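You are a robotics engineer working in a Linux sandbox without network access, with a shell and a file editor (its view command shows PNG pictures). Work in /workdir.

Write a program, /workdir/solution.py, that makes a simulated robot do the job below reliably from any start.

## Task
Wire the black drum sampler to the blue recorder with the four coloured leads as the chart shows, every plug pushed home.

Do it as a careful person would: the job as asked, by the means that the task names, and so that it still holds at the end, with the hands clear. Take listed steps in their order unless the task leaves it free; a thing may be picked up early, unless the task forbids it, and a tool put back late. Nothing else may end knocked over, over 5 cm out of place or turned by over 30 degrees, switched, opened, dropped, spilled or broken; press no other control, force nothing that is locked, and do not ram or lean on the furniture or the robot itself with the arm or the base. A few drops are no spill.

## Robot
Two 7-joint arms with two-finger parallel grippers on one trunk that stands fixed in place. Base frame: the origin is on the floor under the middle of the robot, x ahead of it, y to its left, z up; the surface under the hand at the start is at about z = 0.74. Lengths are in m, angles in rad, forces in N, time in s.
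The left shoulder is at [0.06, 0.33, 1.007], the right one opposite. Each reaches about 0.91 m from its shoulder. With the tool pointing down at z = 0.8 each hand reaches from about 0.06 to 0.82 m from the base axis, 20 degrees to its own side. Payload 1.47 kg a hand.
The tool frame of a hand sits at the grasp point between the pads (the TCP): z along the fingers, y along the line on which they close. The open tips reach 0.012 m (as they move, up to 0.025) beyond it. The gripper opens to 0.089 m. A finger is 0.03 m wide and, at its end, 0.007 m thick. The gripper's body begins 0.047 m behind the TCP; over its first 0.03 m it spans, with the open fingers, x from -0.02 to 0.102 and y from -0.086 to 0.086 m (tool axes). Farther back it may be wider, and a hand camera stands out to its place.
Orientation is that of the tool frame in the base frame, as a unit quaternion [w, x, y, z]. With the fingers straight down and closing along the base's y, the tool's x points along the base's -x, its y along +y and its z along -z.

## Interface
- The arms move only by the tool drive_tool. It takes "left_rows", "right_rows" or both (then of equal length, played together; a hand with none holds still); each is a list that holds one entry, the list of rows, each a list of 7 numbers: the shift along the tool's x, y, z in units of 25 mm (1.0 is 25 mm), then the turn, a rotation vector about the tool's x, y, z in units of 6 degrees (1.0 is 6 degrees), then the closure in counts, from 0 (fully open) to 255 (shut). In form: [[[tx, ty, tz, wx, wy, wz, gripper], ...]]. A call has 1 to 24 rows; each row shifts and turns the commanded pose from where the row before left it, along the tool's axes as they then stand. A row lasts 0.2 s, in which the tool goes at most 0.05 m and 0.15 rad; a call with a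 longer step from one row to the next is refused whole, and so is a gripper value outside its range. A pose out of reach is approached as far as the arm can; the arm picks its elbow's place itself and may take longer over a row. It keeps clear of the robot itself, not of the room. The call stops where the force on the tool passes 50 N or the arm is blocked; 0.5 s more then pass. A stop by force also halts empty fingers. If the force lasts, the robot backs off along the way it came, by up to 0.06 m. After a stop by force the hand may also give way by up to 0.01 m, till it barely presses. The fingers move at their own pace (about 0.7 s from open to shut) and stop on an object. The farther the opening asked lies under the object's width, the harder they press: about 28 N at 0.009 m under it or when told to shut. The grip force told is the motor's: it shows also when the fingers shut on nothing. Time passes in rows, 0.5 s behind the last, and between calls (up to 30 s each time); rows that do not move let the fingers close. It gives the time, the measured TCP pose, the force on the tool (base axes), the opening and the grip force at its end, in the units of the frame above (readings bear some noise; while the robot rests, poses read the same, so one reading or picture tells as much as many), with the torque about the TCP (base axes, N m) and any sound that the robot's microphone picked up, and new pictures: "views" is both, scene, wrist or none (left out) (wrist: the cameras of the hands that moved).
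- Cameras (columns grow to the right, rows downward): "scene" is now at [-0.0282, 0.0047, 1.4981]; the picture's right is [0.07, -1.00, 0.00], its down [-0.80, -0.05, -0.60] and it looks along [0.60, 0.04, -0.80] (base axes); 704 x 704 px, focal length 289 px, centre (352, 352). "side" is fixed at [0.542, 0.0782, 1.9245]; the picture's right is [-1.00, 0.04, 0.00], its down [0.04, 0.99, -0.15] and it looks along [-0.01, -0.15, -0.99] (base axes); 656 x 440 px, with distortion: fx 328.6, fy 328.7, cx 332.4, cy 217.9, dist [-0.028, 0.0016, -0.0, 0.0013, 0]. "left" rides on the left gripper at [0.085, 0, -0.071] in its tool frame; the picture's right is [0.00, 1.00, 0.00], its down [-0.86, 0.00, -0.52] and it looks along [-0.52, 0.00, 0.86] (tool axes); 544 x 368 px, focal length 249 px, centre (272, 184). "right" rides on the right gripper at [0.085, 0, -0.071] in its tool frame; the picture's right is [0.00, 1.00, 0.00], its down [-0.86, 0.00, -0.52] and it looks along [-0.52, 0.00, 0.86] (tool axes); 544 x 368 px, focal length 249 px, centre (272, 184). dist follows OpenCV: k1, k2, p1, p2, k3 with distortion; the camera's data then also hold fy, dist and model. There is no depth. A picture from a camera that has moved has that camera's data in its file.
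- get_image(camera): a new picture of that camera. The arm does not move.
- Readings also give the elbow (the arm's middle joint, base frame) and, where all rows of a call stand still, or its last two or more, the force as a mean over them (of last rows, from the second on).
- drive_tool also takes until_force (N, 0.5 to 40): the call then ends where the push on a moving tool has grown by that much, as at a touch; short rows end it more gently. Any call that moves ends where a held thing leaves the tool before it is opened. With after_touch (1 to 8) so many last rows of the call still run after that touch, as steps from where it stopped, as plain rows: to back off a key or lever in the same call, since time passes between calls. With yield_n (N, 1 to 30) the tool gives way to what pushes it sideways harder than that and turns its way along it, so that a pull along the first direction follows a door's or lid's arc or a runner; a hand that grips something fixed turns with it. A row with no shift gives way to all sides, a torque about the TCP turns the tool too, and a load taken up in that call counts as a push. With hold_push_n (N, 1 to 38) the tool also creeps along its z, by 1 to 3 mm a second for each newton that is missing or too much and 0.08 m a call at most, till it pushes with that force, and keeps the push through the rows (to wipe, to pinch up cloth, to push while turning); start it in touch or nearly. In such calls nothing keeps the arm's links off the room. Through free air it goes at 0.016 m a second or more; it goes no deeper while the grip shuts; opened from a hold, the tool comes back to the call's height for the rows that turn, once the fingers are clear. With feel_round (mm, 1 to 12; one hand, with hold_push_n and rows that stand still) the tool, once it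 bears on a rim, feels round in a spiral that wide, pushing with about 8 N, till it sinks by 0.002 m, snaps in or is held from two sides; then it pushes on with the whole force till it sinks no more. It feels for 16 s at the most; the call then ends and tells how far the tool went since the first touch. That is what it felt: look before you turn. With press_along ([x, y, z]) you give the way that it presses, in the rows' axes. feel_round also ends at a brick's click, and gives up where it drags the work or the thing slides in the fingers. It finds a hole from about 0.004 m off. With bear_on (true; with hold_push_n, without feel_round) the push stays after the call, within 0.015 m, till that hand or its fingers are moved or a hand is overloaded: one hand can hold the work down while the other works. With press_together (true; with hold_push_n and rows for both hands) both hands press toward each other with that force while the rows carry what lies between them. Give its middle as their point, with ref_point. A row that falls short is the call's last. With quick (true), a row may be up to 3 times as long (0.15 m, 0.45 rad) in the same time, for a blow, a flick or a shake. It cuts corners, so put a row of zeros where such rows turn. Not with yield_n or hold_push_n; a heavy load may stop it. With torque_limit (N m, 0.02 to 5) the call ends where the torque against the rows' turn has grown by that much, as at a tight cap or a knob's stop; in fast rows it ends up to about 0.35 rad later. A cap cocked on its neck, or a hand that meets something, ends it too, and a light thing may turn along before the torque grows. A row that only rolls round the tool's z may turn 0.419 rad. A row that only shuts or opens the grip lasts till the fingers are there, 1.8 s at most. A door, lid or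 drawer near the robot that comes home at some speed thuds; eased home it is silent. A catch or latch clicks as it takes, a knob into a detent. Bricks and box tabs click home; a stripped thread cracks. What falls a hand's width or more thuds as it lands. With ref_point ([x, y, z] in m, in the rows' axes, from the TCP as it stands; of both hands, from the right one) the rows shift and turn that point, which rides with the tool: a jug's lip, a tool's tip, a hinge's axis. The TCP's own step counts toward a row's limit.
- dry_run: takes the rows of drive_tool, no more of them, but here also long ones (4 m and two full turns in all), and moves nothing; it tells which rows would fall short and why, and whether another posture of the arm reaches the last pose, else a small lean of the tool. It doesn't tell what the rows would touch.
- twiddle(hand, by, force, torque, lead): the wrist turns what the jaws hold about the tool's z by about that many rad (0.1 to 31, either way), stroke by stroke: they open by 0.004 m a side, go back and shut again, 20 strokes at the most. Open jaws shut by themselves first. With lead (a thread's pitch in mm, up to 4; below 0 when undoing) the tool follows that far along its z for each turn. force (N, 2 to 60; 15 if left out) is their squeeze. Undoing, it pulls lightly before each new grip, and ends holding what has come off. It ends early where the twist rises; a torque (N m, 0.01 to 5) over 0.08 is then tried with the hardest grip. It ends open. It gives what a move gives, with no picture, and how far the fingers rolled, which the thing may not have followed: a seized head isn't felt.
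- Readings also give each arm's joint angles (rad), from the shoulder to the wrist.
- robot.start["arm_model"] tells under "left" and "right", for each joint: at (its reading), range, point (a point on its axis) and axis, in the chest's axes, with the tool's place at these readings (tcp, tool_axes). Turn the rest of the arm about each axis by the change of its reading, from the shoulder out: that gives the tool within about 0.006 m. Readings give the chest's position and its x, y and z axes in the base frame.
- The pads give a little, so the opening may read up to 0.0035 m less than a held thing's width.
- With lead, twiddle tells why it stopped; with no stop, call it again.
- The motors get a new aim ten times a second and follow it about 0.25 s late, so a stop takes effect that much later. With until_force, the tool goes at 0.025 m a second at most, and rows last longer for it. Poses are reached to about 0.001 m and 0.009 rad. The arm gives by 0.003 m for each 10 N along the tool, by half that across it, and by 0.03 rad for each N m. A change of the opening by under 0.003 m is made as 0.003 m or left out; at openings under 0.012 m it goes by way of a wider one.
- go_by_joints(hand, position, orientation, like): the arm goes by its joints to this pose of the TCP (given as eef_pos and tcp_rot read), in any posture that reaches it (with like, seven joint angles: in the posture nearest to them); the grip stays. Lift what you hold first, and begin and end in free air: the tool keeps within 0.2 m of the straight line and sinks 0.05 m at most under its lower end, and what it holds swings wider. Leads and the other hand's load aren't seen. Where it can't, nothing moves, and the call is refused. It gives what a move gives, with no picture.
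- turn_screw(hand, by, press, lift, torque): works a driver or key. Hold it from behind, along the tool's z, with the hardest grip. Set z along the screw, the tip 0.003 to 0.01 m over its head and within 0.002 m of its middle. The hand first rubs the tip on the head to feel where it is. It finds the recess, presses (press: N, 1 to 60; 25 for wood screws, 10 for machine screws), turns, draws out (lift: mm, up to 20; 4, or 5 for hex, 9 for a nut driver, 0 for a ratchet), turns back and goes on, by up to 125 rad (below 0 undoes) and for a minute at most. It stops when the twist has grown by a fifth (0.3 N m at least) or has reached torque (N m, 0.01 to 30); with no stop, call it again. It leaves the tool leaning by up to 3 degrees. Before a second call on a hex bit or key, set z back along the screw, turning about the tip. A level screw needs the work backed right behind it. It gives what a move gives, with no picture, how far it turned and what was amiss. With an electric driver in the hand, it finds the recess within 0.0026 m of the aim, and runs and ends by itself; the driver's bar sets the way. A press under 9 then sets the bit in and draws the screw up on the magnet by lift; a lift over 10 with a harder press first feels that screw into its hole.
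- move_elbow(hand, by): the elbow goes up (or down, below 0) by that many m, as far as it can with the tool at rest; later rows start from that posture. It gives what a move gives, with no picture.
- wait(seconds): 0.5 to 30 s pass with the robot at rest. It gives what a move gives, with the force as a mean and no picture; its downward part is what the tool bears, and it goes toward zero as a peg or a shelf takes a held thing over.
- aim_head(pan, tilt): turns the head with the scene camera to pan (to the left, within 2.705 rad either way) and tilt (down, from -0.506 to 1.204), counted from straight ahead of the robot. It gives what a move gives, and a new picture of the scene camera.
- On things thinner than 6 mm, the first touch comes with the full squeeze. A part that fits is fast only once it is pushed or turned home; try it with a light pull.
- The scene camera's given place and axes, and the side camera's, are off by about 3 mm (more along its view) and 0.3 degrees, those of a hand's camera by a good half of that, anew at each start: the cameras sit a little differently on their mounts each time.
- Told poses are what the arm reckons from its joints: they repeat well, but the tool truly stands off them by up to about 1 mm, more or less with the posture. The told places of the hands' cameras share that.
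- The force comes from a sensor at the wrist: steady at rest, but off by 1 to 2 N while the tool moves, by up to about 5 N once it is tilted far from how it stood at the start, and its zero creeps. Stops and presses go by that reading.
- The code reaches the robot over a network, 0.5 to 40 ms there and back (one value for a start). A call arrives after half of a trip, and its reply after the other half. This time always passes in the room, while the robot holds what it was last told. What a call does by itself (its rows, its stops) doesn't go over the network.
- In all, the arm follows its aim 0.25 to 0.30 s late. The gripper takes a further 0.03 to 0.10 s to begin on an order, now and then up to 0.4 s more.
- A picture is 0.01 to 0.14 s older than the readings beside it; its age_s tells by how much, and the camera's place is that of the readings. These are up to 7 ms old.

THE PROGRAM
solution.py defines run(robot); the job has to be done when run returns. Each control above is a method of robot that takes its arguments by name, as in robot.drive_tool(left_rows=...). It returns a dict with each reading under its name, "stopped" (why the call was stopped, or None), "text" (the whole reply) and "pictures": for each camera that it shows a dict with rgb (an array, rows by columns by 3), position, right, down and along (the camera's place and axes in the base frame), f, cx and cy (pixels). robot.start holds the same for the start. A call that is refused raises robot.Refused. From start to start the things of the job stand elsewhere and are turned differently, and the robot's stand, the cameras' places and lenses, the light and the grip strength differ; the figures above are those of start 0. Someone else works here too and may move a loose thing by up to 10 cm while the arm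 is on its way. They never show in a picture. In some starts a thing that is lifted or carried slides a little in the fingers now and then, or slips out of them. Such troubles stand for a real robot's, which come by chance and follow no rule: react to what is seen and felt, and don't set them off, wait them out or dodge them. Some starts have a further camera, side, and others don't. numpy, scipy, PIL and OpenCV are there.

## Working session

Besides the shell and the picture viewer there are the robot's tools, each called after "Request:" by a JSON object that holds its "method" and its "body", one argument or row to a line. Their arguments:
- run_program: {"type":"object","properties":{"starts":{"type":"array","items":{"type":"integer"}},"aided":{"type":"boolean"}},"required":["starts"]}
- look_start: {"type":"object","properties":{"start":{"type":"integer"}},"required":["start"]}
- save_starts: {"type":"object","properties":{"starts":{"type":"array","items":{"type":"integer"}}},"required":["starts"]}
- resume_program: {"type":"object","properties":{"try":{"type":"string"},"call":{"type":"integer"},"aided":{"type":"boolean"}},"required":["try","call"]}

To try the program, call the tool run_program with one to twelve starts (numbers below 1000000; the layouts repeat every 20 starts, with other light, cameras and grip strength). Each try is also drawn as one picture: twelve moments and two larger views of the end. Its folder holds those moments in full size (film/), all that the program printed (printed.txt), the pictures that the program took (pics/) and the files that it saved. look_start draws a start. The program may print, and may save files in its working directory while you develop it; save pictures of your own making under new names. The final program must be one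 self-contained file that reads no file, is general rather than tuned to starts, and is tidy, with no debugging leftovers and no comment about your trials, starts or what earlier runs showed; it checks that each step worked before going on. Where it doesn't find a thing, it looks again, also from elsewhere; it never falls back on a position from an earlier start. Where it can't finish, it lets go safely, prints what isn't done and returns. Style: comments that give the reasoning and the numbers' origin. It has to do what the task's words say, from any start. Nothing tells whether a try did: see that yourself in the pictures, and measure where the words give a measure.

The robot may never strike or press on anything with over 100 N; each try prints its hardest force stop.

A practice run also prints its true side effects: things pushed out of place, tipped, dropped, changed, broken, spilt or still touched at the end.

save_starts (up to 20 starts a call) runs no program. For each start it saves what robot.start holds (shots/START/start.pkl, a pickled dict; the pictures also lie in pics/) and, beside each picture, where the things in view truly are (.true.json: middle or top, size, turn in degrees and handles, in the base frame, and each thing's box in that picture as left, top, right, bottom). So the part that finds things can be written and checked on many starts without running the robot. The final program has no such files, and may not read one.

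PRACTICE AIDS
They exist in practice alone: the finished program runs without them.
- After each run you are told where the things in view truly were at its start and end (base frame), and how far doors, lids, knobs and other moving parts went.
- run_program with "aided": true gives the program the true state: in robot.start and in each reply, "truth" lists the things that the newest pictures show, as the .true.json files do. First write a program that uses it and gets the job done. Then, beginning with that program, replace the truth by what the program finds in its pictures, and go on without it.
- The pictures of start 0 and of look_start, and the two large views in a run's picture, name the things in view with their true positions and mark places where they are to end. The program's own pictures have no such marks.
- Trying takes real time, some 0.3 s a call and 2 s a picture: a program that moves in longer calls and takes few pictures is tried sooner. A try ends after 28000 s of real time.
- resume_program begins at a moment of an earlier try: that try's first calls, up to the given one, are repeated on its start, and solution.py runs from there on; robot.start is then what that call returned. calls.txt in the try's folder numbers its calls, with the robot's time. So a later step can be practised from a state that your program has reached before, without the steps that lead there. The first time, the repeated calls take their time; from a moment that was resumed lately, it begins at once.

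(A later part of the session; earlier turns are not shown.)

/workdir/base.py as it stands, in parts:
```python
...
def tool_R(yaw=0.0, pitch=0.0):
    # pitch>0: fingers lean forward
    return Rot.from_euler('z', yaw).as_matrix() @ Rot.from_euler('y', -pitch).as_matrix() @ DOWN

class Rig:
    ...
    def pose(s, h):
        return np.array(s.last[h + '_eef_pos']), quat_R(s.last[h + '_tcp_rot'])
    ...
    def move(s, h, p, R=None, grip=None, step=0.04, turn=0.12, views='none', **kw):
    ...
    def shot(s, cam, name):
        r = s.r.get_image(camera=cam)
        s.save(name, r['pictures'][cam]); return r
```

```bash
cd /workdir && ls -R runs/002_start0 | head -70; cat runs/002_start0/calls.txt | cut -c1-200 | head -50; ls
```

```text
runs/002_start0:
a.pkl
b.pkl
c.pkl
calls.txt
d.pkl
e.pkl
f.pkl
film
film.png
g.pkl
h180.pkl
h215.pkl
head.pkl
i.pkl
j.pkl
pics
printed.txt
solution.py

runs/002_start0/film:
00_0s.png
01_5s.png
02_6s.png
03_6s.png
04_13s.png
05_18s.png
06_24s.png
07_29s.png
08_34s.png
09_34s.png
10_35s.png
11_35s.png

runs/002_start0/pics:
000_left.json
000_left.png
000_right.json
000_right.png
000_scene.json
000_scene.png
000_side.json
000_side.png
004_scene.json
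004_scene.png
006_left.json
006_left.png
008_left.json
008_left.png
011_left.json
011_left.png
013_left.json
013_left.png
015_left.json
015_left.png
018_left.json
018_left.png
020_left.json
020_left.png
028_left.json
028_left.png
034_left.json
034_left.png
040_scene.json
040_scene.png
041_side.json
041_side.png
1 3.0 s drive_tool
2 5.2 s drive_tool
3 6.3 s aim_head
4 9.2 s drive_tool
5 9.2 s get_image
6 10.6 s drive_tool
7 10.6 s get_image
8 12.7 s drive_tool
9 12.8 s get_image
10 14.2 s drive_tool
11 14.2 s get_image
12 15.6 s drive_tool
13 15.6 s get_image
14 17.9 s drive_tool
15 17.9 s get_image
16 19.0 s drive_tool
17 19.1 s get_image
18 19.8 s drive_tool
19 21.1 s wait
20 22.3 s drive_tool
21 23.6 s wait
22 24.8 s drive_tool
23 26.1 s wait
24 26.1 s get_image
25 27.4 s drive_tool
26 28.6 s wait
27 29.4 s drive_tool
28 30.6 s wait
29 30.6 s get_image
30 31.9 s drive_tool
31 33.1 s wait
32 33.9 s drive_tool
33 35.1 s wait
34 35.1 s get_image
35 35.2 s get_image
base.py
pics
runs
shots
solution.py
start0
tmp
```

View /workdir/runs/002_start0/film.png

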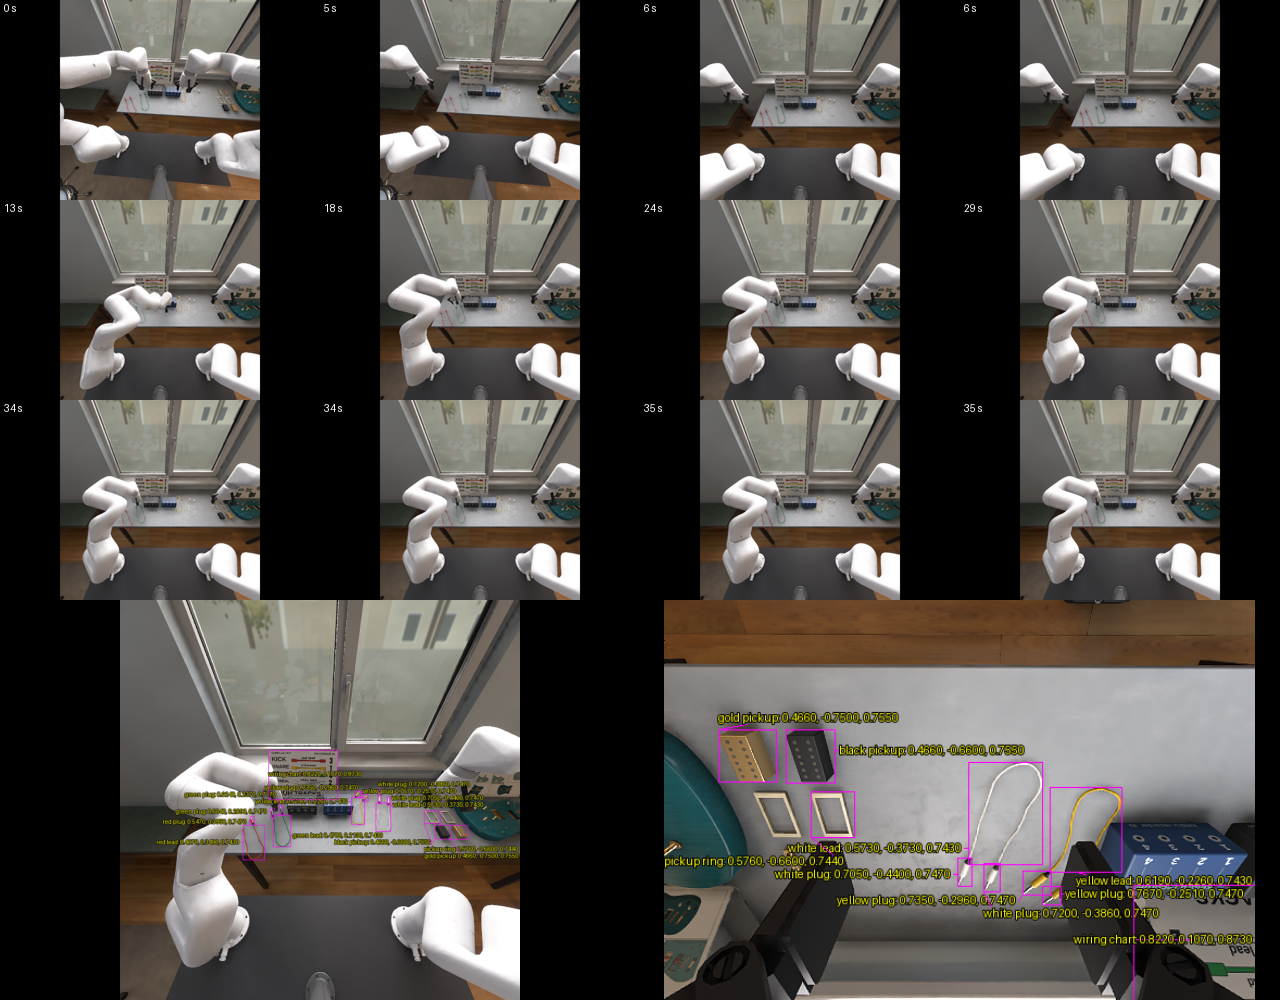

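```bash
cd /workdir && cat > mont.py <<'EOF'
import sys, pickle, numpy as np, cv2
def load(f):
    if f.endswith('.pkl'): 
        x=pickle.load(open(f,'rb')); x = x[0] if isinstance(x,tuple) else x
        return x['rgb'][...,::-1].copy()
    return cv2.imread(f)
out=sys.argv[1]; cols=int(sys.argv[2]); sc=float(sys.argv[3]); ims=[]
for f in sys.argv[4:]:
    im=load(f)
    if im.shape[:2]==(368,544): im=im[::-1,::-1].copy()
    im=cv2.resize(im,None,fx=sc,fy=sc,interpolation=cv2.INTER_CUBIC if sc>1 else cv2.INTER_AREA)
    cv2.putText(im,f.split('/')[-1][:-4],(5,18),0,.6,(0,255,255),2); ims.append(im)
H=max(i.shape[0] for i in ims); W=max(i.shape[1] for i in ims)
ims=[cv2.copyMakeBorder(i,0,H-i.shape[0],0,W-i.shape[1],0) for i in ims]
while len(ims)%cols: ims.append(ims[0]*0)
cv2.imwrite(out,np.vstack([np.hstack(ims[i:i+cols]) for i in range(0,len(ims),cols)]))
EOF
R=runs/002_start0; python3 mont.py tmp/m.png 2 1.3 $R/{a,b,c,d,e,f,g,h180}.pkl; python3 -c "
import pickle
for n in 'abcdefg':
    p,l=pickle.load(open('$R/'+n+'.pkl','rb')); print(n,l['left_eef_pos'],l['left_tcp_rot'],p['position'],l['left_joint angles'],l['left_elbow'],l.get('left joints allow a turn about the tool\'s z of'))
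print(l.keys())
"
```

```text
a [0.4985, 0.0588, 0.8999] [0.148, 0.001, 0.989, 0.002] [0.3965 0.0594 0.9428] [1.21, 0.106, -0.618, 2.225, -0.192, 0.593, -2.393] [0.1151, 0.2721, 1.2941] [0.698, -6.283]
b [0.5751, 0.0621, 0.8252] [0.238, -0.004, 0.971, 0.003] [0.4671 0.0616 0.8484] [1.087, 0.449, -0.585, 2.166, -0.15, 0.195, -2.393] [0.1631, 0.1961, 1.2519] [1.222, -6.283]
c [0.5799, -0.0633, 0.8228] [0.245, 0.0, 0.97, -0.011] [ 0.4714 -0.0617  0.8449] [1.147, 0.642, -0.499, 1.841, -0.11, 0.347, -2.253] [0.1701, 0.1471, 1.2139] [1.222, -6.109]
d [0.5482, -0.0192, 0.8515] [0.388, -0.003, 0.922, 0.011] [ 0.4384 -0.0199  0.8403] [1.717, 0.721, -1.079, 2.19, -0.307, 0.035, -1.894] [0.075, 0.1139, 1.211] [1.745, -6.109]
e [0.5497, 0.0994, 0.9498] [0.433, 0.003, 0.901, 0.002] [0.4416 0.1003 0.9281] [2.068, 0.534, -1.655, 2.491, -0.475, -0.115, -2.025] [0.037, 0.177, 1.262] [1.745, -6.283]
f [0.5797, 0.2495, 0.8497] [0.002, -0.178, 0.984, -0.002] [0.5002 0.2204 0.9203] [0.86, 0.438, -0.773, 1.969, 0.394, 0.885, -2.902] [0.191, 0.2339, 1.256] [0.175, -6.283]
g [0.6034, 0.2602, 0.7897] [-0.002, -0.173, 0.985, 0.0] [0.5242 0.2316 0.8609] [0.705, 0.604, -0.639, 1.89, 0.49, 0.81, -2.991] [0.234, 0.2229, 1.224] [1.047, -6.283]
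dict_keys(['stopped', 'text', 'time_s', 'left_eef_pos', 'left_tcp_rot', 'left_ft_force', 'left_wrist_torque', 'left_finger_gap', 'left_gripper_force', 'left_joint angles', 'left_elbow', 'right_eef_pos', 'right_tcp_rot', 'right_ft_force', 'right_wrist_torque', 'right_finger_gap', 'right_gripper_force', 'right_joint angles', 'right_elbow', "left joints allow a turn about the tool's z of", 'chest position', 'chest axes', 'head pan, tilt', 'stops so far', 'truth'])
```

View /workdir/tmp/m.png

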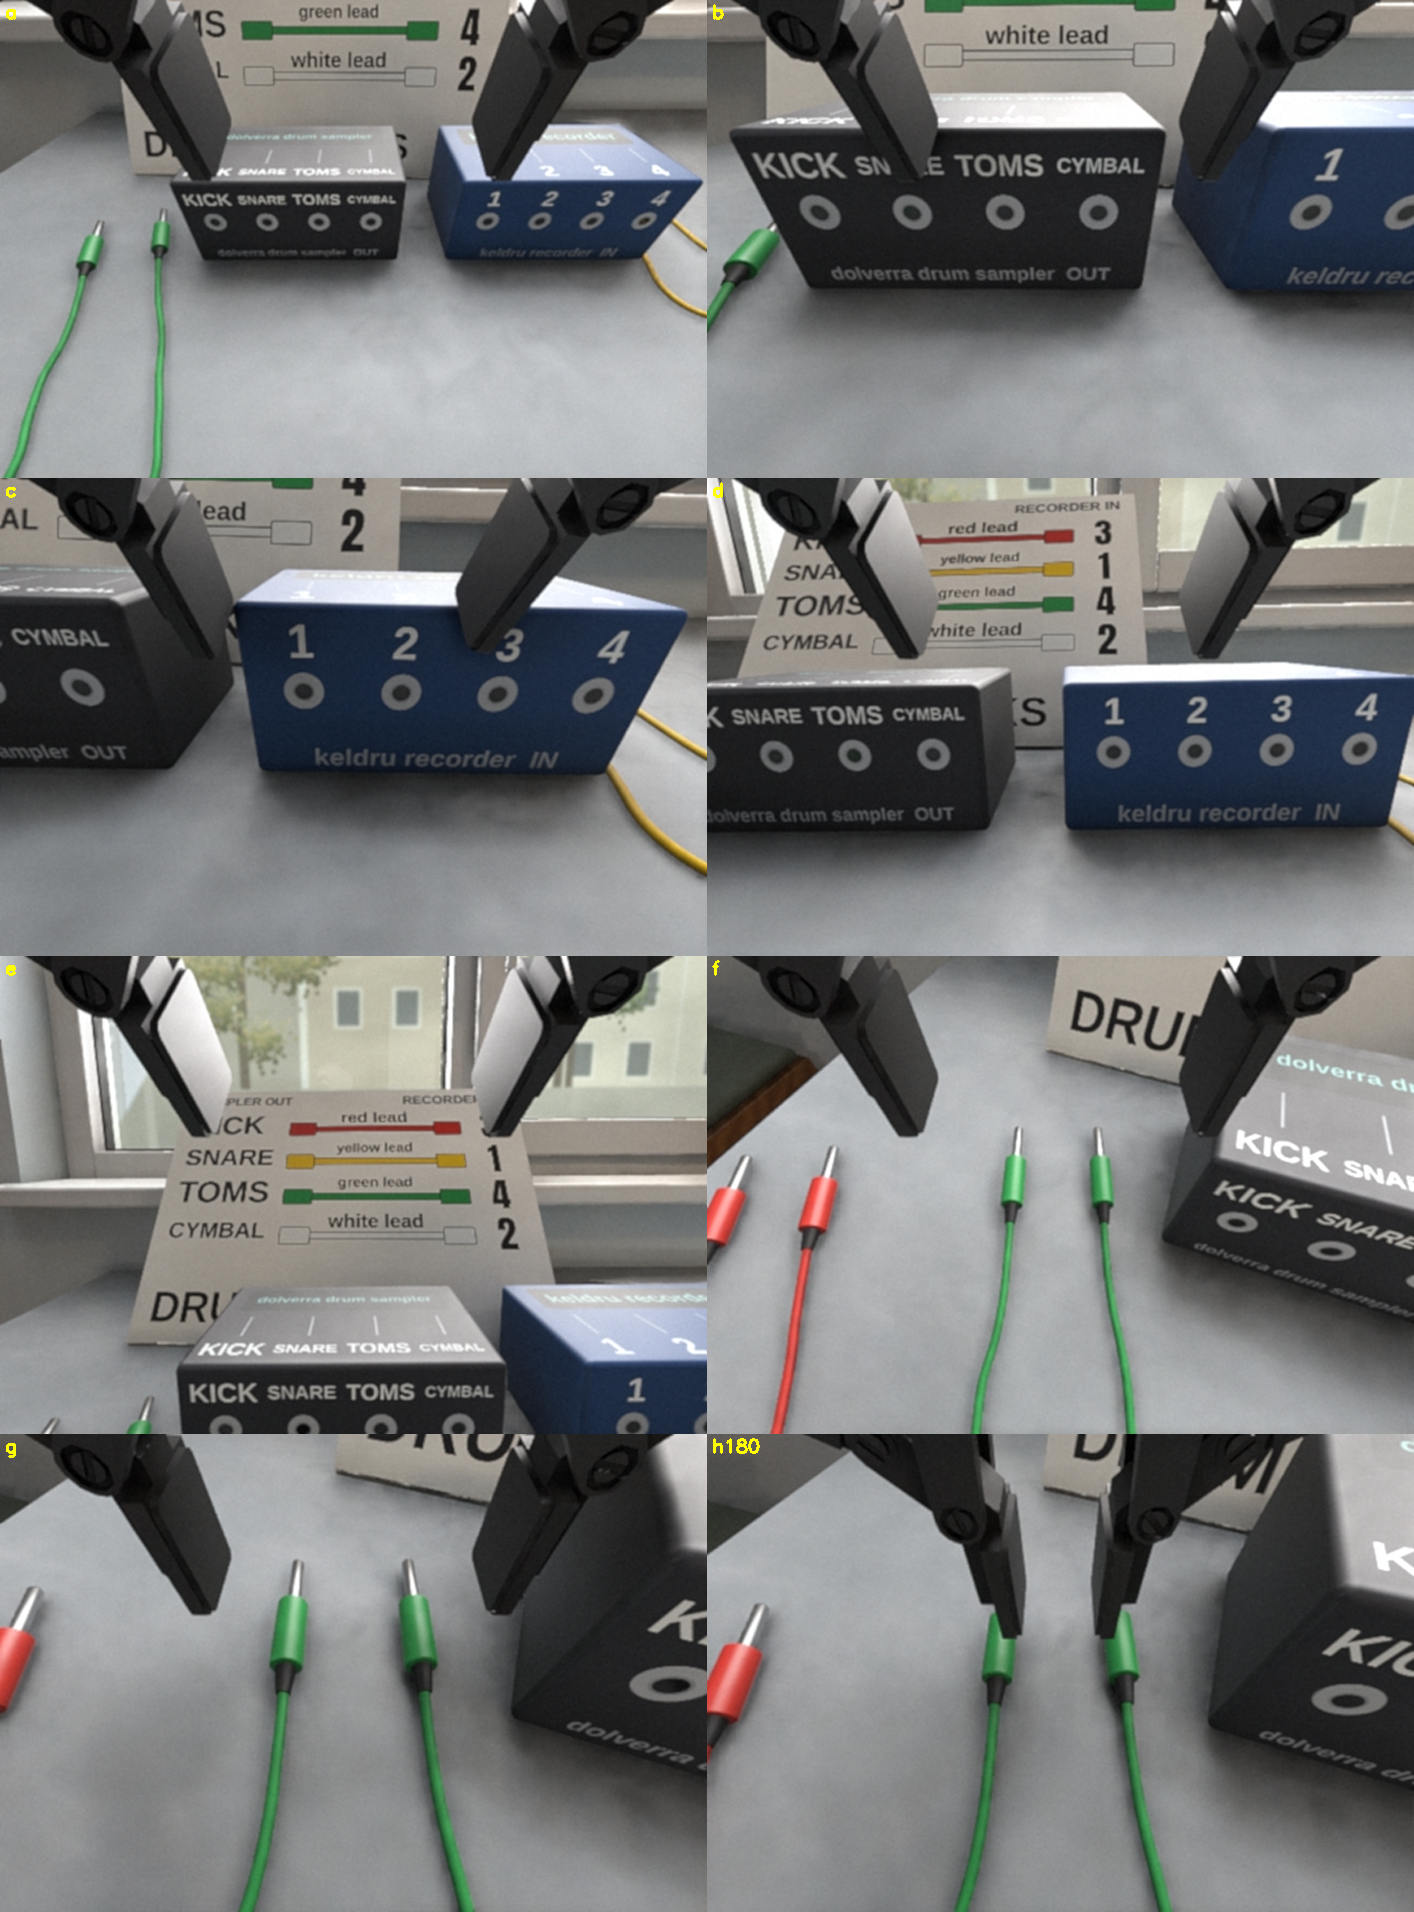

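```bash
cd /workdir && cat > geo.py <<'EOF'
import numpy as np, pickle, cv2
def L(f):
    x=pickle.load(open(f,'rb')); return x[0] if isinstance(x,tuple) else x
def ray(p,u,v):
    d=p['right']*(u-p['cx'])/p['f']+p['down']*(v-p['cy'])/p['f']+p['along']; return d/np.linalg.norm(d)
def proj(p,X):
    d=np.asarray(X)-p['position']; z=d@p['along']
    return np.stack([p['cx']+p['f']*(d@p['right'])/z,p['cy']+p['f']*(d@p['down'])/z],-1)
def tri(obs):
    A=np.zeros((3,3));b=np.zeros(3)
    for p,u,v in obs:
        d=ray(p,u,v);M=np.eye(3)-np.outer(d,d);A+=M;b+=M@p['position']
    X=np.linalg.solve(A,b); return X,[np.round(proj(p,X)-(u,v),1) for p,u,v in obs]
def ortho(p,o,ex,ey,w,h,res):
    xs=np.arange(w)*res; ys=np.arange(h)*res
    P=np.asarray(o)+xs[None,:,None]*np.asarray(ex)+ys[:,None,None]*np.asarray(ey)
    uv=proj(p,P).astype(np.float32)
    return cv2.remap(p['rgb'],uv[...,0]-.5,uv[...,1]-.5,cv2.INTER_CUBIC)
EOF
python3 -c "
from geo import *
R='runs/002_start0/'
P={n:L(R+n+'.pkl') for n in 'abcdefg'}
off={'a':(0,0),'b':(707,0),'c':(0,478),'d':(707,478),'e':(0,956),'f':(707,956),'g':(0,1434)}
def o(n,x,y): return (P[n],544-(x-off[n][0])/1.3,368-(y-off[n][1])/1.3)
for name,ob in dict(
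 kick=[o('a',214,222),o('b',820,212),o('f',1237,1222),o('g',668,1683)],
 snare=[o('a',267,222),o('b',912,212),o('d',777,756),o('f',1331,1251)],
 toms=[o('a',319,222),o('b',1005,212),o('d',855,755)],
 cym=[o('a',371,222),o('b',1098,212),o('d',933,753),o('c',82,687)],
 r1=[o('a',487,221),o('b',1310,212),o('d',1113,752),o('c',304,691)],
 r2=[o('a',540,221),o('d',1194,751),o('c',401,692)],
 r3=[o('a',591,221),o('d',1276,749),o('c',497,694)],
 r4=[o('a',644,220),o('d',1359,748),o('c',593,695)],
 topFR=[o('a',405,180),o('b',1165,128),o('e',503,1362)],
 topFL=[o('a',172,180),o('b',731,128),o('e',179,1362)],
 botFR=[o('a',398,259),o('b',1143,289)],
 topBR=[o('a',394,125),o('b',1128,93),o('e',466,1286)],
 bTL=[o('c',237,604),o('d',1063,683)],bTR=[o('c',686,609),o('a',703,179)],
 ).items(): 
  X,r=tri(ob); print(name,X.round(4),r)
im=ortho(P['g'],[0.70,0.34,0.747],[0,-1,0],[-1,0,0],800,800,0.0002)
im2=ortho(P['f'],[0.70,0.34,0.747],[0,-1,0],[-1,0,0],800,800,0.0002)
cv2.imwrite('tmp/m.png',np.hstack([im,im2])[...,::-1])
"
```

```text
kick [0.5921 0.1673 0.786 ] [array([-0.3, -0.1]), array([ 0.3, -0.1]), array([0.5, 0.2]), array([-1.,  0.])]
snare [0.5919 0.1268 0.7863] [array([0.3, 0.1]), array([-0.3,  0.1]), array([ 0.1, -0.6]), array([-0.6,  0.1])]
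toms [0.5912 0.0864 0.7867] [array([0.1, 0.1]), array([-0.5,  0.2]), array([ 0.3, -0.3])]
cym [0.5911 0.0466 0.7868] [array([0.3, 0.3]), array([-0.8,  0.4]), array([-0.2, -0.9]), array([0.6, 0.2])]
r1 [ 0.5918 -0.0431  0.7863] [array([ 0. , -0.1]), array([-0.1,  0.1]), array([-0.1, -0.2]), array([0. , 0.3])]
r2 [ 0.5906 -0.0828  0.787 ] [array([ 0.3, -0.1]), array([-0.4,  0.2]), array([-0. ,  0.1])]
r3 [ 0.5902 -0.1221  0.7872] [array([-0.2, -0. ]), array([ 0.1, -0.4]), array([0.1, 0.5])]
r4 [ 0.5914 -0.163   0.7869] [array([ 0.3, -0.1]), array([ 0.2, -0.1]), array([-0.7,  0.5])]
topFR [0.597  0.0227 0.8198] [array([-0.2, -0.1]), array([0.5, 0. ]), array([-0.2,  0.1])]
topFL [0.5965 0.19   0.8209] [array([ 1.5, -0.1]), array([-2.,  1.]), array([-0.7, -0.9])]
botFR [0.5982 0.0205 0.7385] [array([-0.1, -0.1]), array([0.2, 0.2])]
topBR [0.6736 0.0214 0.8265] [array([-2.3, -1.6]), array([-4.1,  5.4]), array([ 5.8, -1.8])]
bTL [ 0.5982 -0.0189  0.8197] [array([0.6, 1.7]), array([-0.3, -1.3])]
bTR [ 0.5952 -0.187   0.8209] [array([-0.8,  0.1]), array([0.4, 0. ])]
```

View /workdir/tmp/m.png

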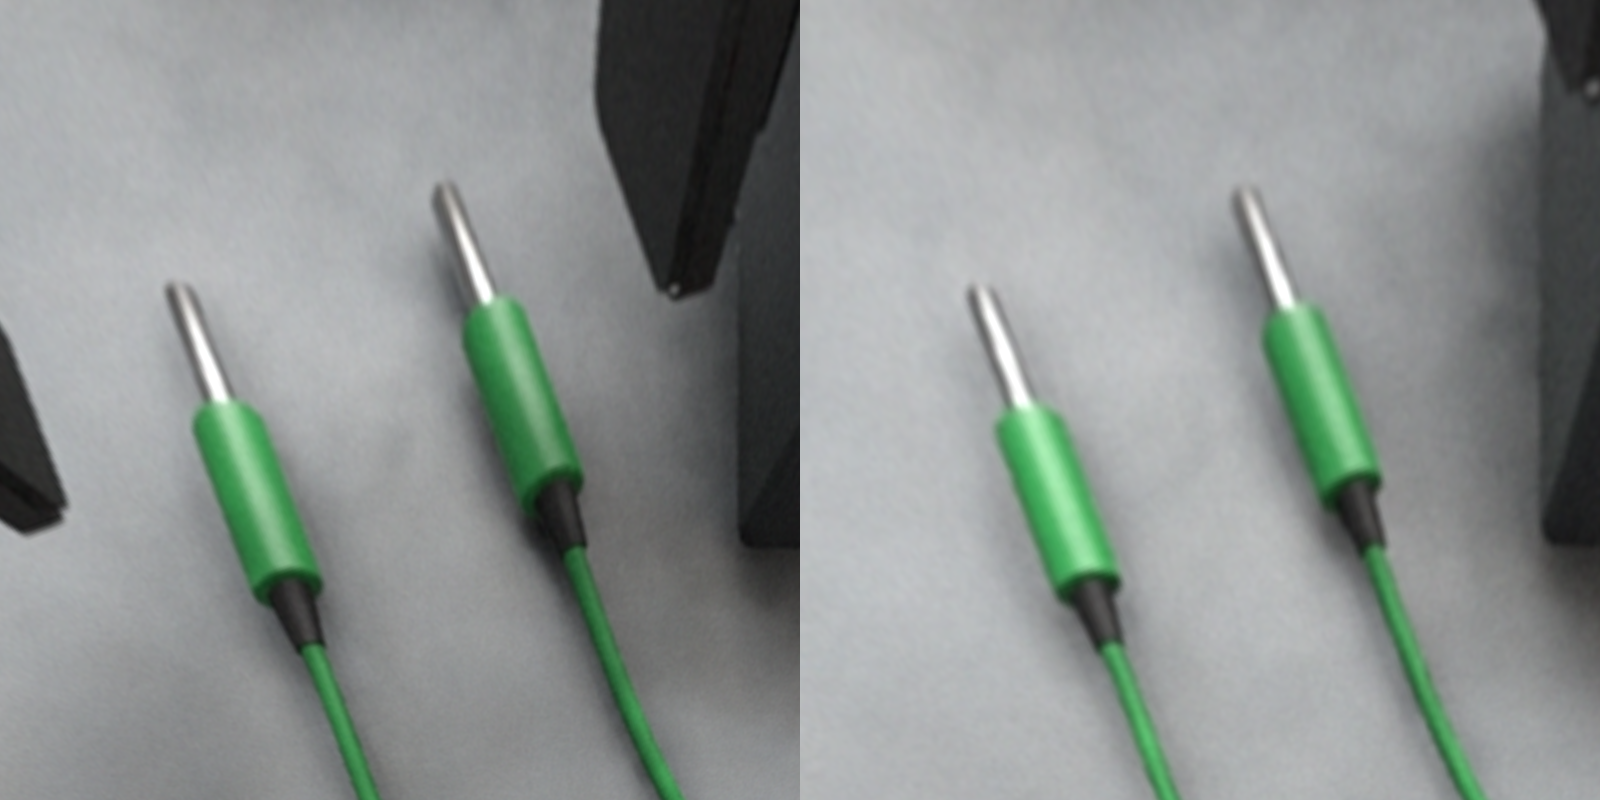

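```bash
cd /workdir && cat base.py > solution.py; cat >> solution.py <<'EOF'

def run(robot):
    g = Rig(robot); np.set_printoptions(precision=4, suppress=True)
    def show(t, h='left'):
        r = g.last; print(t, r[h + '_eef_pos'], r[h + '_tcp_rot'], r[h + '_ft_force'], r[h + '_wrist_torque'], r[h + '_finger_gap'], r[h + '_gripper_force'], r['stopped'], [l for l in r['text'].split('\n') if 'sound' in l or 'hear' in l])
    def tr(r, name='green plug'):
        print('   truth', [(t['centre'], t['yaw'], t['tilt']) for t in r['truth'] if t['name'] == name])
    g.move('right', [0.40, -0.35, 1.0], tool_R())
    yaw = np.radians(20); d = np.array([np.cos(yaw), np.sin(yaw), 0]); c = np.array([0.624, 0.237, 0.747])
    R = tool_R(yaw, 0); q = c + d * (0.012 - 0.021)
    g.move('left', [0.5, 0.25, 0.92], R, grip=160)
    g.move('left', q + [0, 0, 0.06], R); g.shot('left', 'a'); show('above')
    g.move('left', q + [0, 0, 0.03], R); show('low')
    g.move('left', q + [0, 0, 0.010], R, step=0.001, until_force=3); show('touch')
    p, _ = g.pose('left'); 
    g.move('left', p + [0, 0, 0.003], R); show('up'); g.shot('left', 'b')
    g.move('left', g.pose('left')[0], R, grip=255); show('shut'); g.last = robot.wait(seconds=0.5); show('shut'); tr(g.shot('left', 'c'))
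    p, _ = g.pose('left'); dz = p[2] - 0.747
    g.move('left', p + [0, 0, 0.04], R); show('lift'); tr(g.shot('left', 'd'))
    g.move('left', [0.52, 0.21, 0.83], tool_R()); show('carry'); 
    J = np.array([0.5912, 0.0866, 0.7865]); pre = J + [-0.047 - 0.010, 0, dz]
    g.move('left', pre + [0, 0, 0.03], tool_R()); g.shot('left', 'e')
    g.move('left', pre, tool_R()); show('pre'); tr(g.shot('left', 'f'))
    g.move('right', [0.50, -0.15, 0.92], tool_R(0.9, 0.3)); show('r', 'right'); 
    g.move('right', [0.53, -0.08, 0.86], tool_R(0.9, 0.5)); show('r', 'right'); g.shot('right', 'g')
    g.shot('scene', 'h')
    g.move('left', pre + [0.006, 0, 0], tool_R()); show('pre')
    for i in range(22):
        g.last = robot.drive_tool(left_rows=[[[-0.002 / 0.025, 0, 0, 0, 0, 0, 255], [0, 0, 0, 0, 0, 0, 255]]], views='none'); show(i)
        if i % 4 == 3: tr(g.shot('left', f'i{i}')); g.shot('right', f'j{i}')
        if g.last['left_ft_force'][0] < -40 or g.last['stopped']: break
    print(g.last['text'])
    tr(g.shot('left', 'k')); g.shot('right', 'l')
EOF
```

```text
(no output)
```

Request:
{"method": "run_program", "body": {
  "starts": [0],
  "aided": true
}}

```text
start 0: the program ran to its end; ended at 43 s after 57 calls; force stops 1, the hardest at 50 N; side effects: none; picture: runs/003_start0/film.png
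truly, at the start (base frame, m): red lead middle [0.407, 0.349, 0.743]; red plug middle [0.52, 0.443, 0.747], turned -61.0 degrees; red plug middle [0.547, 0.395, 0.747], turned -61.0 degrees; yellow lead middle [0.619, -0.226, 0.743]; yellow plug middle [0.767, -0.251, 0.747], turned -125.0 degrees; yellow plug middle [0.735, -0.296, 0.747], turned -125.0 degrees; green lead middle [0.478, 0.213, 0.743]; green plug middle [0.604, 0.289, 0.747], turned -70.0 degrees; green plug middle [0.624, 0.237, 0.747], turned -70.0 degrees; white lead middle [0.573, -0.373, 0.743]; white plug middle [0.72, -0.386, 0.747], turned -106.0 degrees; white plug middle [0.705, -0.44, 0.747], turned -106.0 degrees; wiring chart middle [0.822, 0.107, 0.873], turned -92.0 degrees
truly, at the end (base frame, m): red lead middle [0.407, 0.349, 0.743]; red plug middle [0.52, 0.443, 0.747], turned -61.0 degrees; red plug middle [0.547, 0.395, 0.747], turned -61.0 degrees; yellow lead middle [0.619, -0.226, 0.743]; yellow plug middle [0.767, -0.251, 0.747], turned -125.0 degrees; yellow plug middle [0.735, -0.296, 0.747], turned -125.0 degrees; green lead middle [0.478, 0.213, 0.743]; green plug middle [0.604, 0.289, 0.747], turned -70.0 degrees; green plug middle [0.624, 0.237, 0.747], turned -70.0 degrees; white lead middle [0.573, -0.373, 0.743]; white plug middle [0.72, -0.386, 0.747], turned -106.0 degrees; white plug middle [0.705, -0.44, 0.747], turned -106.0 degrees; wiring chart middle [0.822, 0.107, 0.873], turned -92.0 degrees
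 0.002, 1.0, -0.003] [-0.2, 0.1, 0.1] [-0.01, -0.03, -0.01] 0.0 22.5 None []
11 [0.5645, 0.0884, 0.833] [-0.001, 0.002, 1.0, -0.003] [-0.3, 0.2, 0.3] [-0.03, -0.05, 0.0] 0.0 22.8 None []
   truth [([0.604, 0.289, 0.747], -70.0, 90), ([0.624, 0.237, 0.747], -70.0, 90)]
12 [0.5661, 0.0881, 0.8328] [-0.001, 0.002, 1.0, -0.003] [0.0, -0.1, 0.0] [0.01, -0.01, 0.0] 0.0 22.9 None []
13 [0.5678, 0.0884, 0.833] [-0.001, 0.002, 1.0, -0.003] [0.0, 0.0, 0.3] [0.0, 0.0, 0.0] 0.0 22.9 None []
14 [0.5699, 0.0874, 0.8329] [-0.001, 0.002, 1.0, -0.003] [-0.1, 0.4, 0.1] [-0.06, -0.01, -0.01] 0.0 22.3 None []
15 [0.572, 0.0874, 0.8327] [-0.001, 0.002, 1.0, -0.003] [-0.1, 0.3, 0.2] [-0.06, -0.03, 0.0] 0.0 22.5 None []
   truth [([0.604, 0.289, 0.747], -70.0, 90), ([0.624, 0.237, 0.747], -70.0, 90)]
16 [0.5741, 0.0877, 0.833] [-0.001, 0.002, 1.0, -0.003] [-0.2, 0.4, 0.1] [-0.06, -0.03, -0.01] 0.0 22.9 None []
17 [0.576, 0.0879, 0.833] [-0.001, 0.002, 1.0, -0.003] [-0.6, 0.4, 0.2] [-0.05, -0.06, 0.0] 0.0 22.8 None []
18 [0.576, 0.0878, 0.833] [-0.001, 0.002, 1.0, -0.002] [-4.9, 1.4, 1.9] [0.0, -0.04, 0.03] 0.0 22.7 None []
19 [0.576, 0.0878, 0.833] [-0.002, 0.002, 1.0, -0.001] [-9.5, 2.2, 4.0] [-0.02, 0.03, 0.04] 0.0 22.7 None []
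   truth [([0.604, 0.289, 0.747], -70.0, 90), ([0.624, 0.237, 0.747], -70.0, 90)]
20 [0.5761, 0.0878, 0.833] [-0.004, 0.003, 1.0, -0.001] [-14.1, 3.0, 5.9] [-0.03, 0.05, 0.06] 0.0 23.1 None []
21 [0.5761, 0.0877, 0.8331] [-0.006, 0.003, 1.0, 0.0] [-18.4, 3.8, 7.7] [-0.01, 0.09, 0.07] 0.0 23.1 None []
time_s: 43.4
left_eef_pos: [0.5761, 0.0877, 0.8331]
left_tcp_rot: [-0.006, 0.003, 1.0, 0.0]
left_ft_force: [-18.4, 3.8, 7.7]
left_wrist_torque: [-0.01, 0.09, 0.07]
left_finger_gap: 0.0
left_gripper_force: 23.1
left_joint angles: [0.595, 0.499, -0.182, 1.773, 0.119, 0.89, -2.787]
left_elbow: [0.2191, 0.2341, 1.2391]
right_eef_pos: [0.5293, -0.0815, 0.8599]
right_tcp_rot: [0.223, -0.419, 0.873, 0.108]
right_ft_force: [-1.2, 0.5, -0.8]
right_wrist_torque: [-0.02, -0.19, -0.09]
right_finger_gap: 0.0889
right_gripper_force: 0.2
right_joint angles: [2.196, -0.862, -1.761, 2.264, -1.26, 0.532, -2.794]
right_elbow: [0.2359, -0.486, 1.19]
left joints allow a turn about the tool's z of: [0.349, -6.283]
chest position: [-0.0006, 0.0003, 1.007]
chest axes: [[1.0, 0.0, 0.0006], [0.0, 1.0, -0.0001], [-0.0006, 0.0001, 1.0]]
head pan, tilt: [0.065, 0.927]
stops so far: 1, the hardest at 50 N
   truth [([0.604, 0.289, 0.747], -70.0, 90), ([0.624, 0.237, 0.747], -70.0, 90)]
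```

```bash
cd /workdir && R=runs/003_start0; head -20 $R/printed.txt | cut -c1-260; python3 mont.py tmp/m.png 2 1 $R/{a,b,c,d}.pkl
```

```text
above [0.616, 0.2333, 0.8089] [0.0, -0.174, 0.985, -0.003] [0.4, 0.2, 0.3] [-0.04, 0.03, 0.0] 0.0327 0.0 None []
stopped stopped in row 1 (left hand): the force on the tool passed its limit at 50 N (the readings are from after the stop); the commanded pose is now the measured one
low [0.616, 0.2342, 0.7902] [-0.002, -0.174, 0.985, -0.006] [-0.2, 1.0, 1.0] [-0.09, 0.0, -0.01] 0.0327 0.1 stopped in row 1 (left hand): the force on the tool passed its limit at 50 N (the readings are from after the stop); the commanded pose is now the measu
stopped stopped in row 4 (left hand): the force on the tool changed by as much as was asked; the commanded pose now lies on the row's line, as far along as the tool got
touch [0.6163, 0.2346, 0.7897] [0.0, -0.174, 0.985, -0.005] [-0.4, 0.5, 0.2] [-0.03, -0.04, 0.0] 0.0327 0.1 stopped in row 4 (left hand): the force on the tool changed by as much as was asked; the commanded pose now lies on the row's line, as far along as the 
up [0.6168, 0.2343, 0.7933] [0.001, -0.174, 0.985, 0.004] [0.1, 0.5, -0.4] [-0.07, 0.01, -0.01] 0.0327 0.0 None []
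shut [0.6166, 0.2342, 0.7933] [0.001, -0.174, 0.985, -0.001] [-0.2, 0.1, -0.1] [-0.02, -0.02, -0.01] 0.0 22.5 None []
shut [0.6166, 0.2345, 0.7933] [0.001, -0.174, 0.985, -0.001] [-0.1, 0.2, 0.1] [-0.02, -0.01, -0.01] 0.0 22.4 None []
   truth [([0.604, 0.289, 0.747], -70.0, 90), ([0.624, 0.237, 0.747], -70.0, 90)]
lift [0.6164, 0.2339, 0.8323] [-0.001, -0.174, 0.985, 0.0] [-0.4, 0.3, -0.4] [-0.05, -0.06, 0.0] 0.0 22.8 None []
   truth [([0.604, 0.289, 0.747], -70.0, 90), ([0.624, 0.237, 0.747], -70.0, 90)]
carry [0.5189, 0.2101, 0.8305] [0.003, 0.003, 1.0, -0.001] [0.2, 0.1, 0.0] [0.0, 0.04, -0.01] 0.0 22.7 None []
pre [0.5337, 0.0847, 0.8333] [-0.001, 0.002, 1.0, -0.003] [-0.3, 0.1, 0.0] [-0.01, -0.04, -0.01] 0.0 22.7 None []
   truth [([0.604, 0.289, 0.747], -70.0, 90), ([0.624, 0.237, 0.747], -70.0, 90)]
r [0.499, -0.1498, 0.9202] [0.135, -0.431, 0.89, 0.065] [-0.7, -0.2, -0.1] [0.04, -0.11, -0.02] 0.0889 0.0 None []
r [0.5298, -0.0816, 0.8596] [0.223, -0.419, 0.874, 0.108] [-1.2, 0.6, -0.8] [-0.03, -0.2, -0.09] 0.0889 0.1 None []
pre [0.5403, 0.0874, 0.8335] [-0.001, 0.002, 1.0, -0.003] [0.0, 0.5, -0.4] [-0.08, 0.0, -0.01] 0.0 22.5 None []
0 [0.5424, 0.0872, 0.8334] [-0.001, 0.002, 1.0, -0.003] [-0.3, 0.4, -0.2] [-0.06, -0.04, 0.0] 0.0 22.7 None []
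1 [0.5442, 0.0873, 0.8333] [-0.001, 0.002, 1.0, -0.003] [-0.1, 0.3, 0.0] [-0.05, -0.03, 0.0] 0.0 22.8 None []
2 [0.5463, 0.0873, 0.8331] [-0.001, 0.002, 1.0, -0.003] [-0.1, 0.2, 0.0] [-0.03, -0.02, 0.0] 0.0 22.4 None []
```

View /workdir/tmp/m.png

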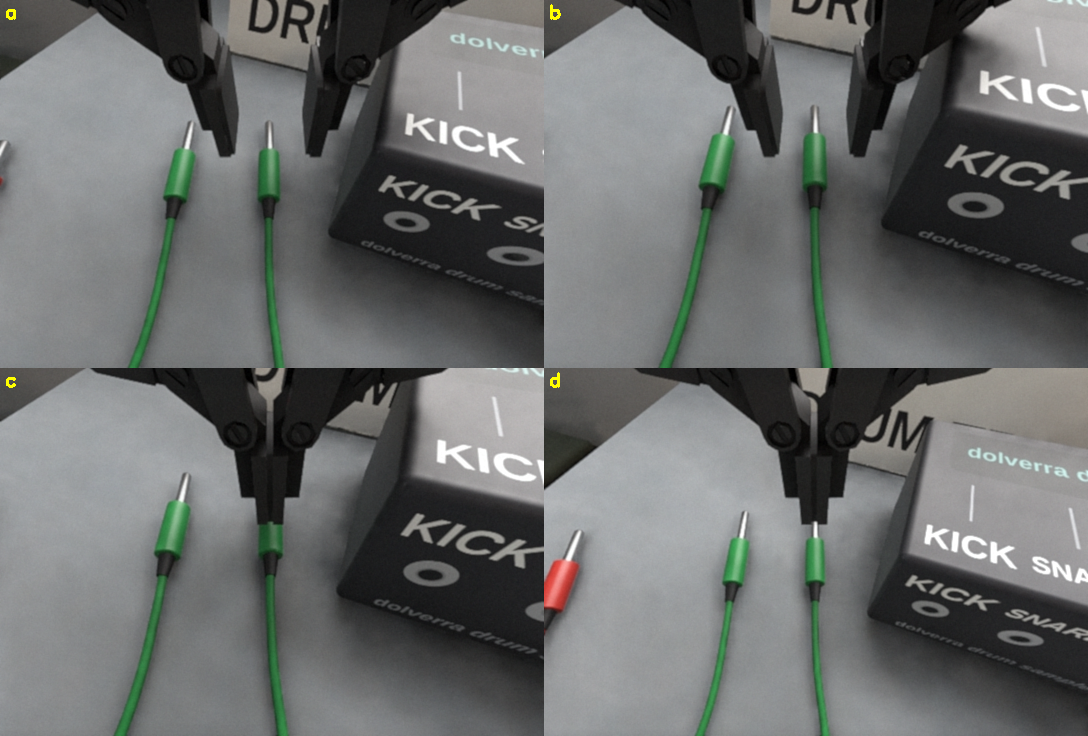

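```bash
cd /workdir && sed -i 's/c = np.array(\[0.624, 0.237, 0.747\])/c = np.array([0.604, 0.289, 0.747])/; s/g.move(.left., q + \[0, 0, 0.03\], R); show(.low.)/g.move("left", q + [0, 0, 0.028], R, step=0.01, until_force=5); show("low")/' solution.py && grep -n "0.604\|low" solution.py
```

```text
49:    yaw = np.radians(20); d = np.array([np.cos(yaw), np.sin(yaw), 0]); c = np.array([0.604, 0.289, 0.747])
53:    g.move("left", q + [0, 0, 0.028], R, step=0.01, until_force=5); show("low")
```

Request:
{"method": "run_program", "body": {
  "starts": [0],
  "aided": true
}}

```text
start 0: the program ran to its end; ended at 46 s after 57 calls; force stops 0; side effects: green lead a is still touched; picture: runs/004_start0/film.png
truly, at the start (base frame, m): red lead middle [0.407, 0.349, 0.743]; red plug middle [0.52, 0.443, 0.747], turned -61.0 degrees; red plug middle [0.547, 0.395, 0.747], turned -61.0 degrees; yellow lead middle [0.619, -0.226, 0.743]; yellow plug middle [0.767, -0.251, 0.747], turned -125.0 degrees; yellow plug middle [0.735, -0.296, 0.747], turned -125.0 degrees; green lead middle [0.478, 0.213, 0.743]; green plug middle [0.604, 0.289, 0.747], turned -70.0 degrees; green plug middle [0.624, 0.237, 0.747], turned -70.0 degrees; white lead middle [0.573, -0.373, 0.743]; white plug middle [0.72, -0.386, 0.747], turned -106.0 degrees; white plug middle [0.705, -0.44, 0.747], turned -106.0 degrees; wiring chart middle [0.822, 0.107, 0.873], turned -92.0 degrees
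truly, at the end (base frame, m): red lead middle [0.407, 0.349, 0.743]; red plug middle [0.52, 0.443, 0.747], turned -61.0 degrees; red plug middle [0.547, 0.395, 0.747], turned -61.0 degrees; yellow lead middle [0.619, -0.226, 0.743]; yellow plug middle [0.767, -0.251, 0.747], turned -125.0 degrees; yellow plug middle [0.735, -0.296, 0.747], turned -125.0 degrees; green lead middle [0.444, 0.121, 0.752]; green plug middle [0.583, 0.085, 0.785], turned -90.0 degrees; green plug middle [0.555, 0.213, 0.747], turned -53.0 degrees; white lead middle [0.573, -0.373, 0.743]; white plug middle [0.72, -0.386, 0.747], turned -106.0 degrees; white plug middle [0.705, -0.44, 0.747], turned -106.0 degrees; wiring chart middle [0.822, 0.107, 0.873], turned -92.0 degrees
.3, -2.5] [-0.07, 0.16, -0.11] 0.0141 28.1 None []
11 [0.5615, 0.0856, 0.8048] [-0.003, 0.0, 1.0, -0.002] [-5.4, -1.8, -1.4] [-0.07, 0.14, -0.1] 0.0141 28.2 None []
   truth [([0.571, 0.085, 0.785], -90.0, 90), ([0.555, 0.213, 0.747], -57.0, 90)]
12 [0.5624, 0.0856, 0.8048] [-0.003, 0.0, 1.0, -0.001] [-7.2, -1.5, -0.8] [-0.05, 0.15, -0.08] 0.0141 27.6 None []
13 [0.5639, 0.0855, 0.8049] [-0.004, 0.0, 1.0, -0.001] [-9.0, -1.1, 0.0] [-0.04, 0.16, -0.06] 0.0141 27.9 None []
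14 [0.566, 0.0854, 0.8049] [-0.004, 0.0, 1.0, -0.001] [-8.9, -1.2, -0.3] [-0.02, 0.18, -0.06] 0.0141 27.9 None []
15 [0.5675, 0.0856, 0.805] [-0.004, 0.0, 1.0, -0.001] [-8.9, -0.7, -0.3] [-0.08, 0.2, -0.06] 0.0141 27.8 None []
   truth [([0.577, 0.085, 0.785], -90.0, 90), ([0.555, 0.213, 0.747], -55.0, 90)]
16 [0.5703, 0.0855, 0.8047] [-0.004, 0.0, 1.0, -0.001] [-8.8, -1.2, -0.2] [-0.06, 0.17, -0.06] 0.0141 28.2 None []
17 [0.5719, 0.0855, 0.8049] [-0.004, 0.0, 1.0, -0.001] [-9.0, -1.2, 0.3] [-0.03, 0.17, -0.06] 0.0141 28.1 None ['heard: snap']
18 [0.5733, 0.0853, 0.8048] [-0.004, -0.001, 1.0, -0.001] [-11.6, -0.6, 1.3] [-0.05, 0.11, -0.03] 0.0141 28.1 None []
19 [0.5734, 0.0853, 0.8048] [-0.004, -0.001, 1.0, -0.001] [-14.5, 0.1, 2.6] [-0.03, 0.08, 0.0] 0.0141 27.4 None []
   truth [([0.583, 0.085, 0.785], -90.0, 90), ([0.555, 0.213, 0.747], -53.0, 90)]
20 [0.5734, 0.0853, 0.8048] [-0.005, -0.001, 1.0, 0.0] [-18.9, 1.0, 4.4] [-0.01, 0.04, 0.03] 0.0141 28.7 None []
21 [0.5735, 0.0852, 0.8048] [-0.008, -0.001, 1.0, 0.001] [-23.1, 2.8, 6.4] [0.04, 0.12, 0.04] 0.0141 28.1 None []
time_s: 45.5
left_eef_pos: [0.5735, 0.0852, 0.8048]
left_tcp_rot: [-0.008, -0.001, 1.0, 0.001]
left_ft_force: [-23.1, 2.8, 6.4]
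left_wrist_torque: [0.04, 0.12, 0.04]
left_finger_gap: 0.0141
left_gripper_force: 28.1
left_joint angles: [0.593, 0.545, -0.171, 1.789, 0.126, 0.833, -2.78]
left_elbow: [0.2279, 0.2281, 1.231]
right_eef_pos: [0.5291, -0.0798, 0.86]
right_tcp_rot: [0.225, -0.422, 0.871, 0.109]
right_ft_force: [-1.3, 0.6, -0.6]
right_wrist_torque: [-0.03, -0.19, -0.09]
right_finger_gap: 0.0889
right_gripper_force: 0.0
right_joint angles: [2.199, -0.857, -1.766, 2.264, -1.258, 0.522, -2.8]
right_elbow: [0.236, -0.4838, 1.1912]
left joints allow a turn about the tool's z of: [0.873, -6.283]
chest position: [-0.0005, 0.0001, 1.0068]
chest axes: [[1.0, 0.0, 0.0007], [0.0, 1.0, 0.0], [-0.0007, 0.0, 1.0]]
head pan, tilt: [0.065, 0.927]
   truth [([0.583, 0.085, 0.785], -90.0, 90), ([0.555, 0.213, 0.747], -53.0, 90)]
```

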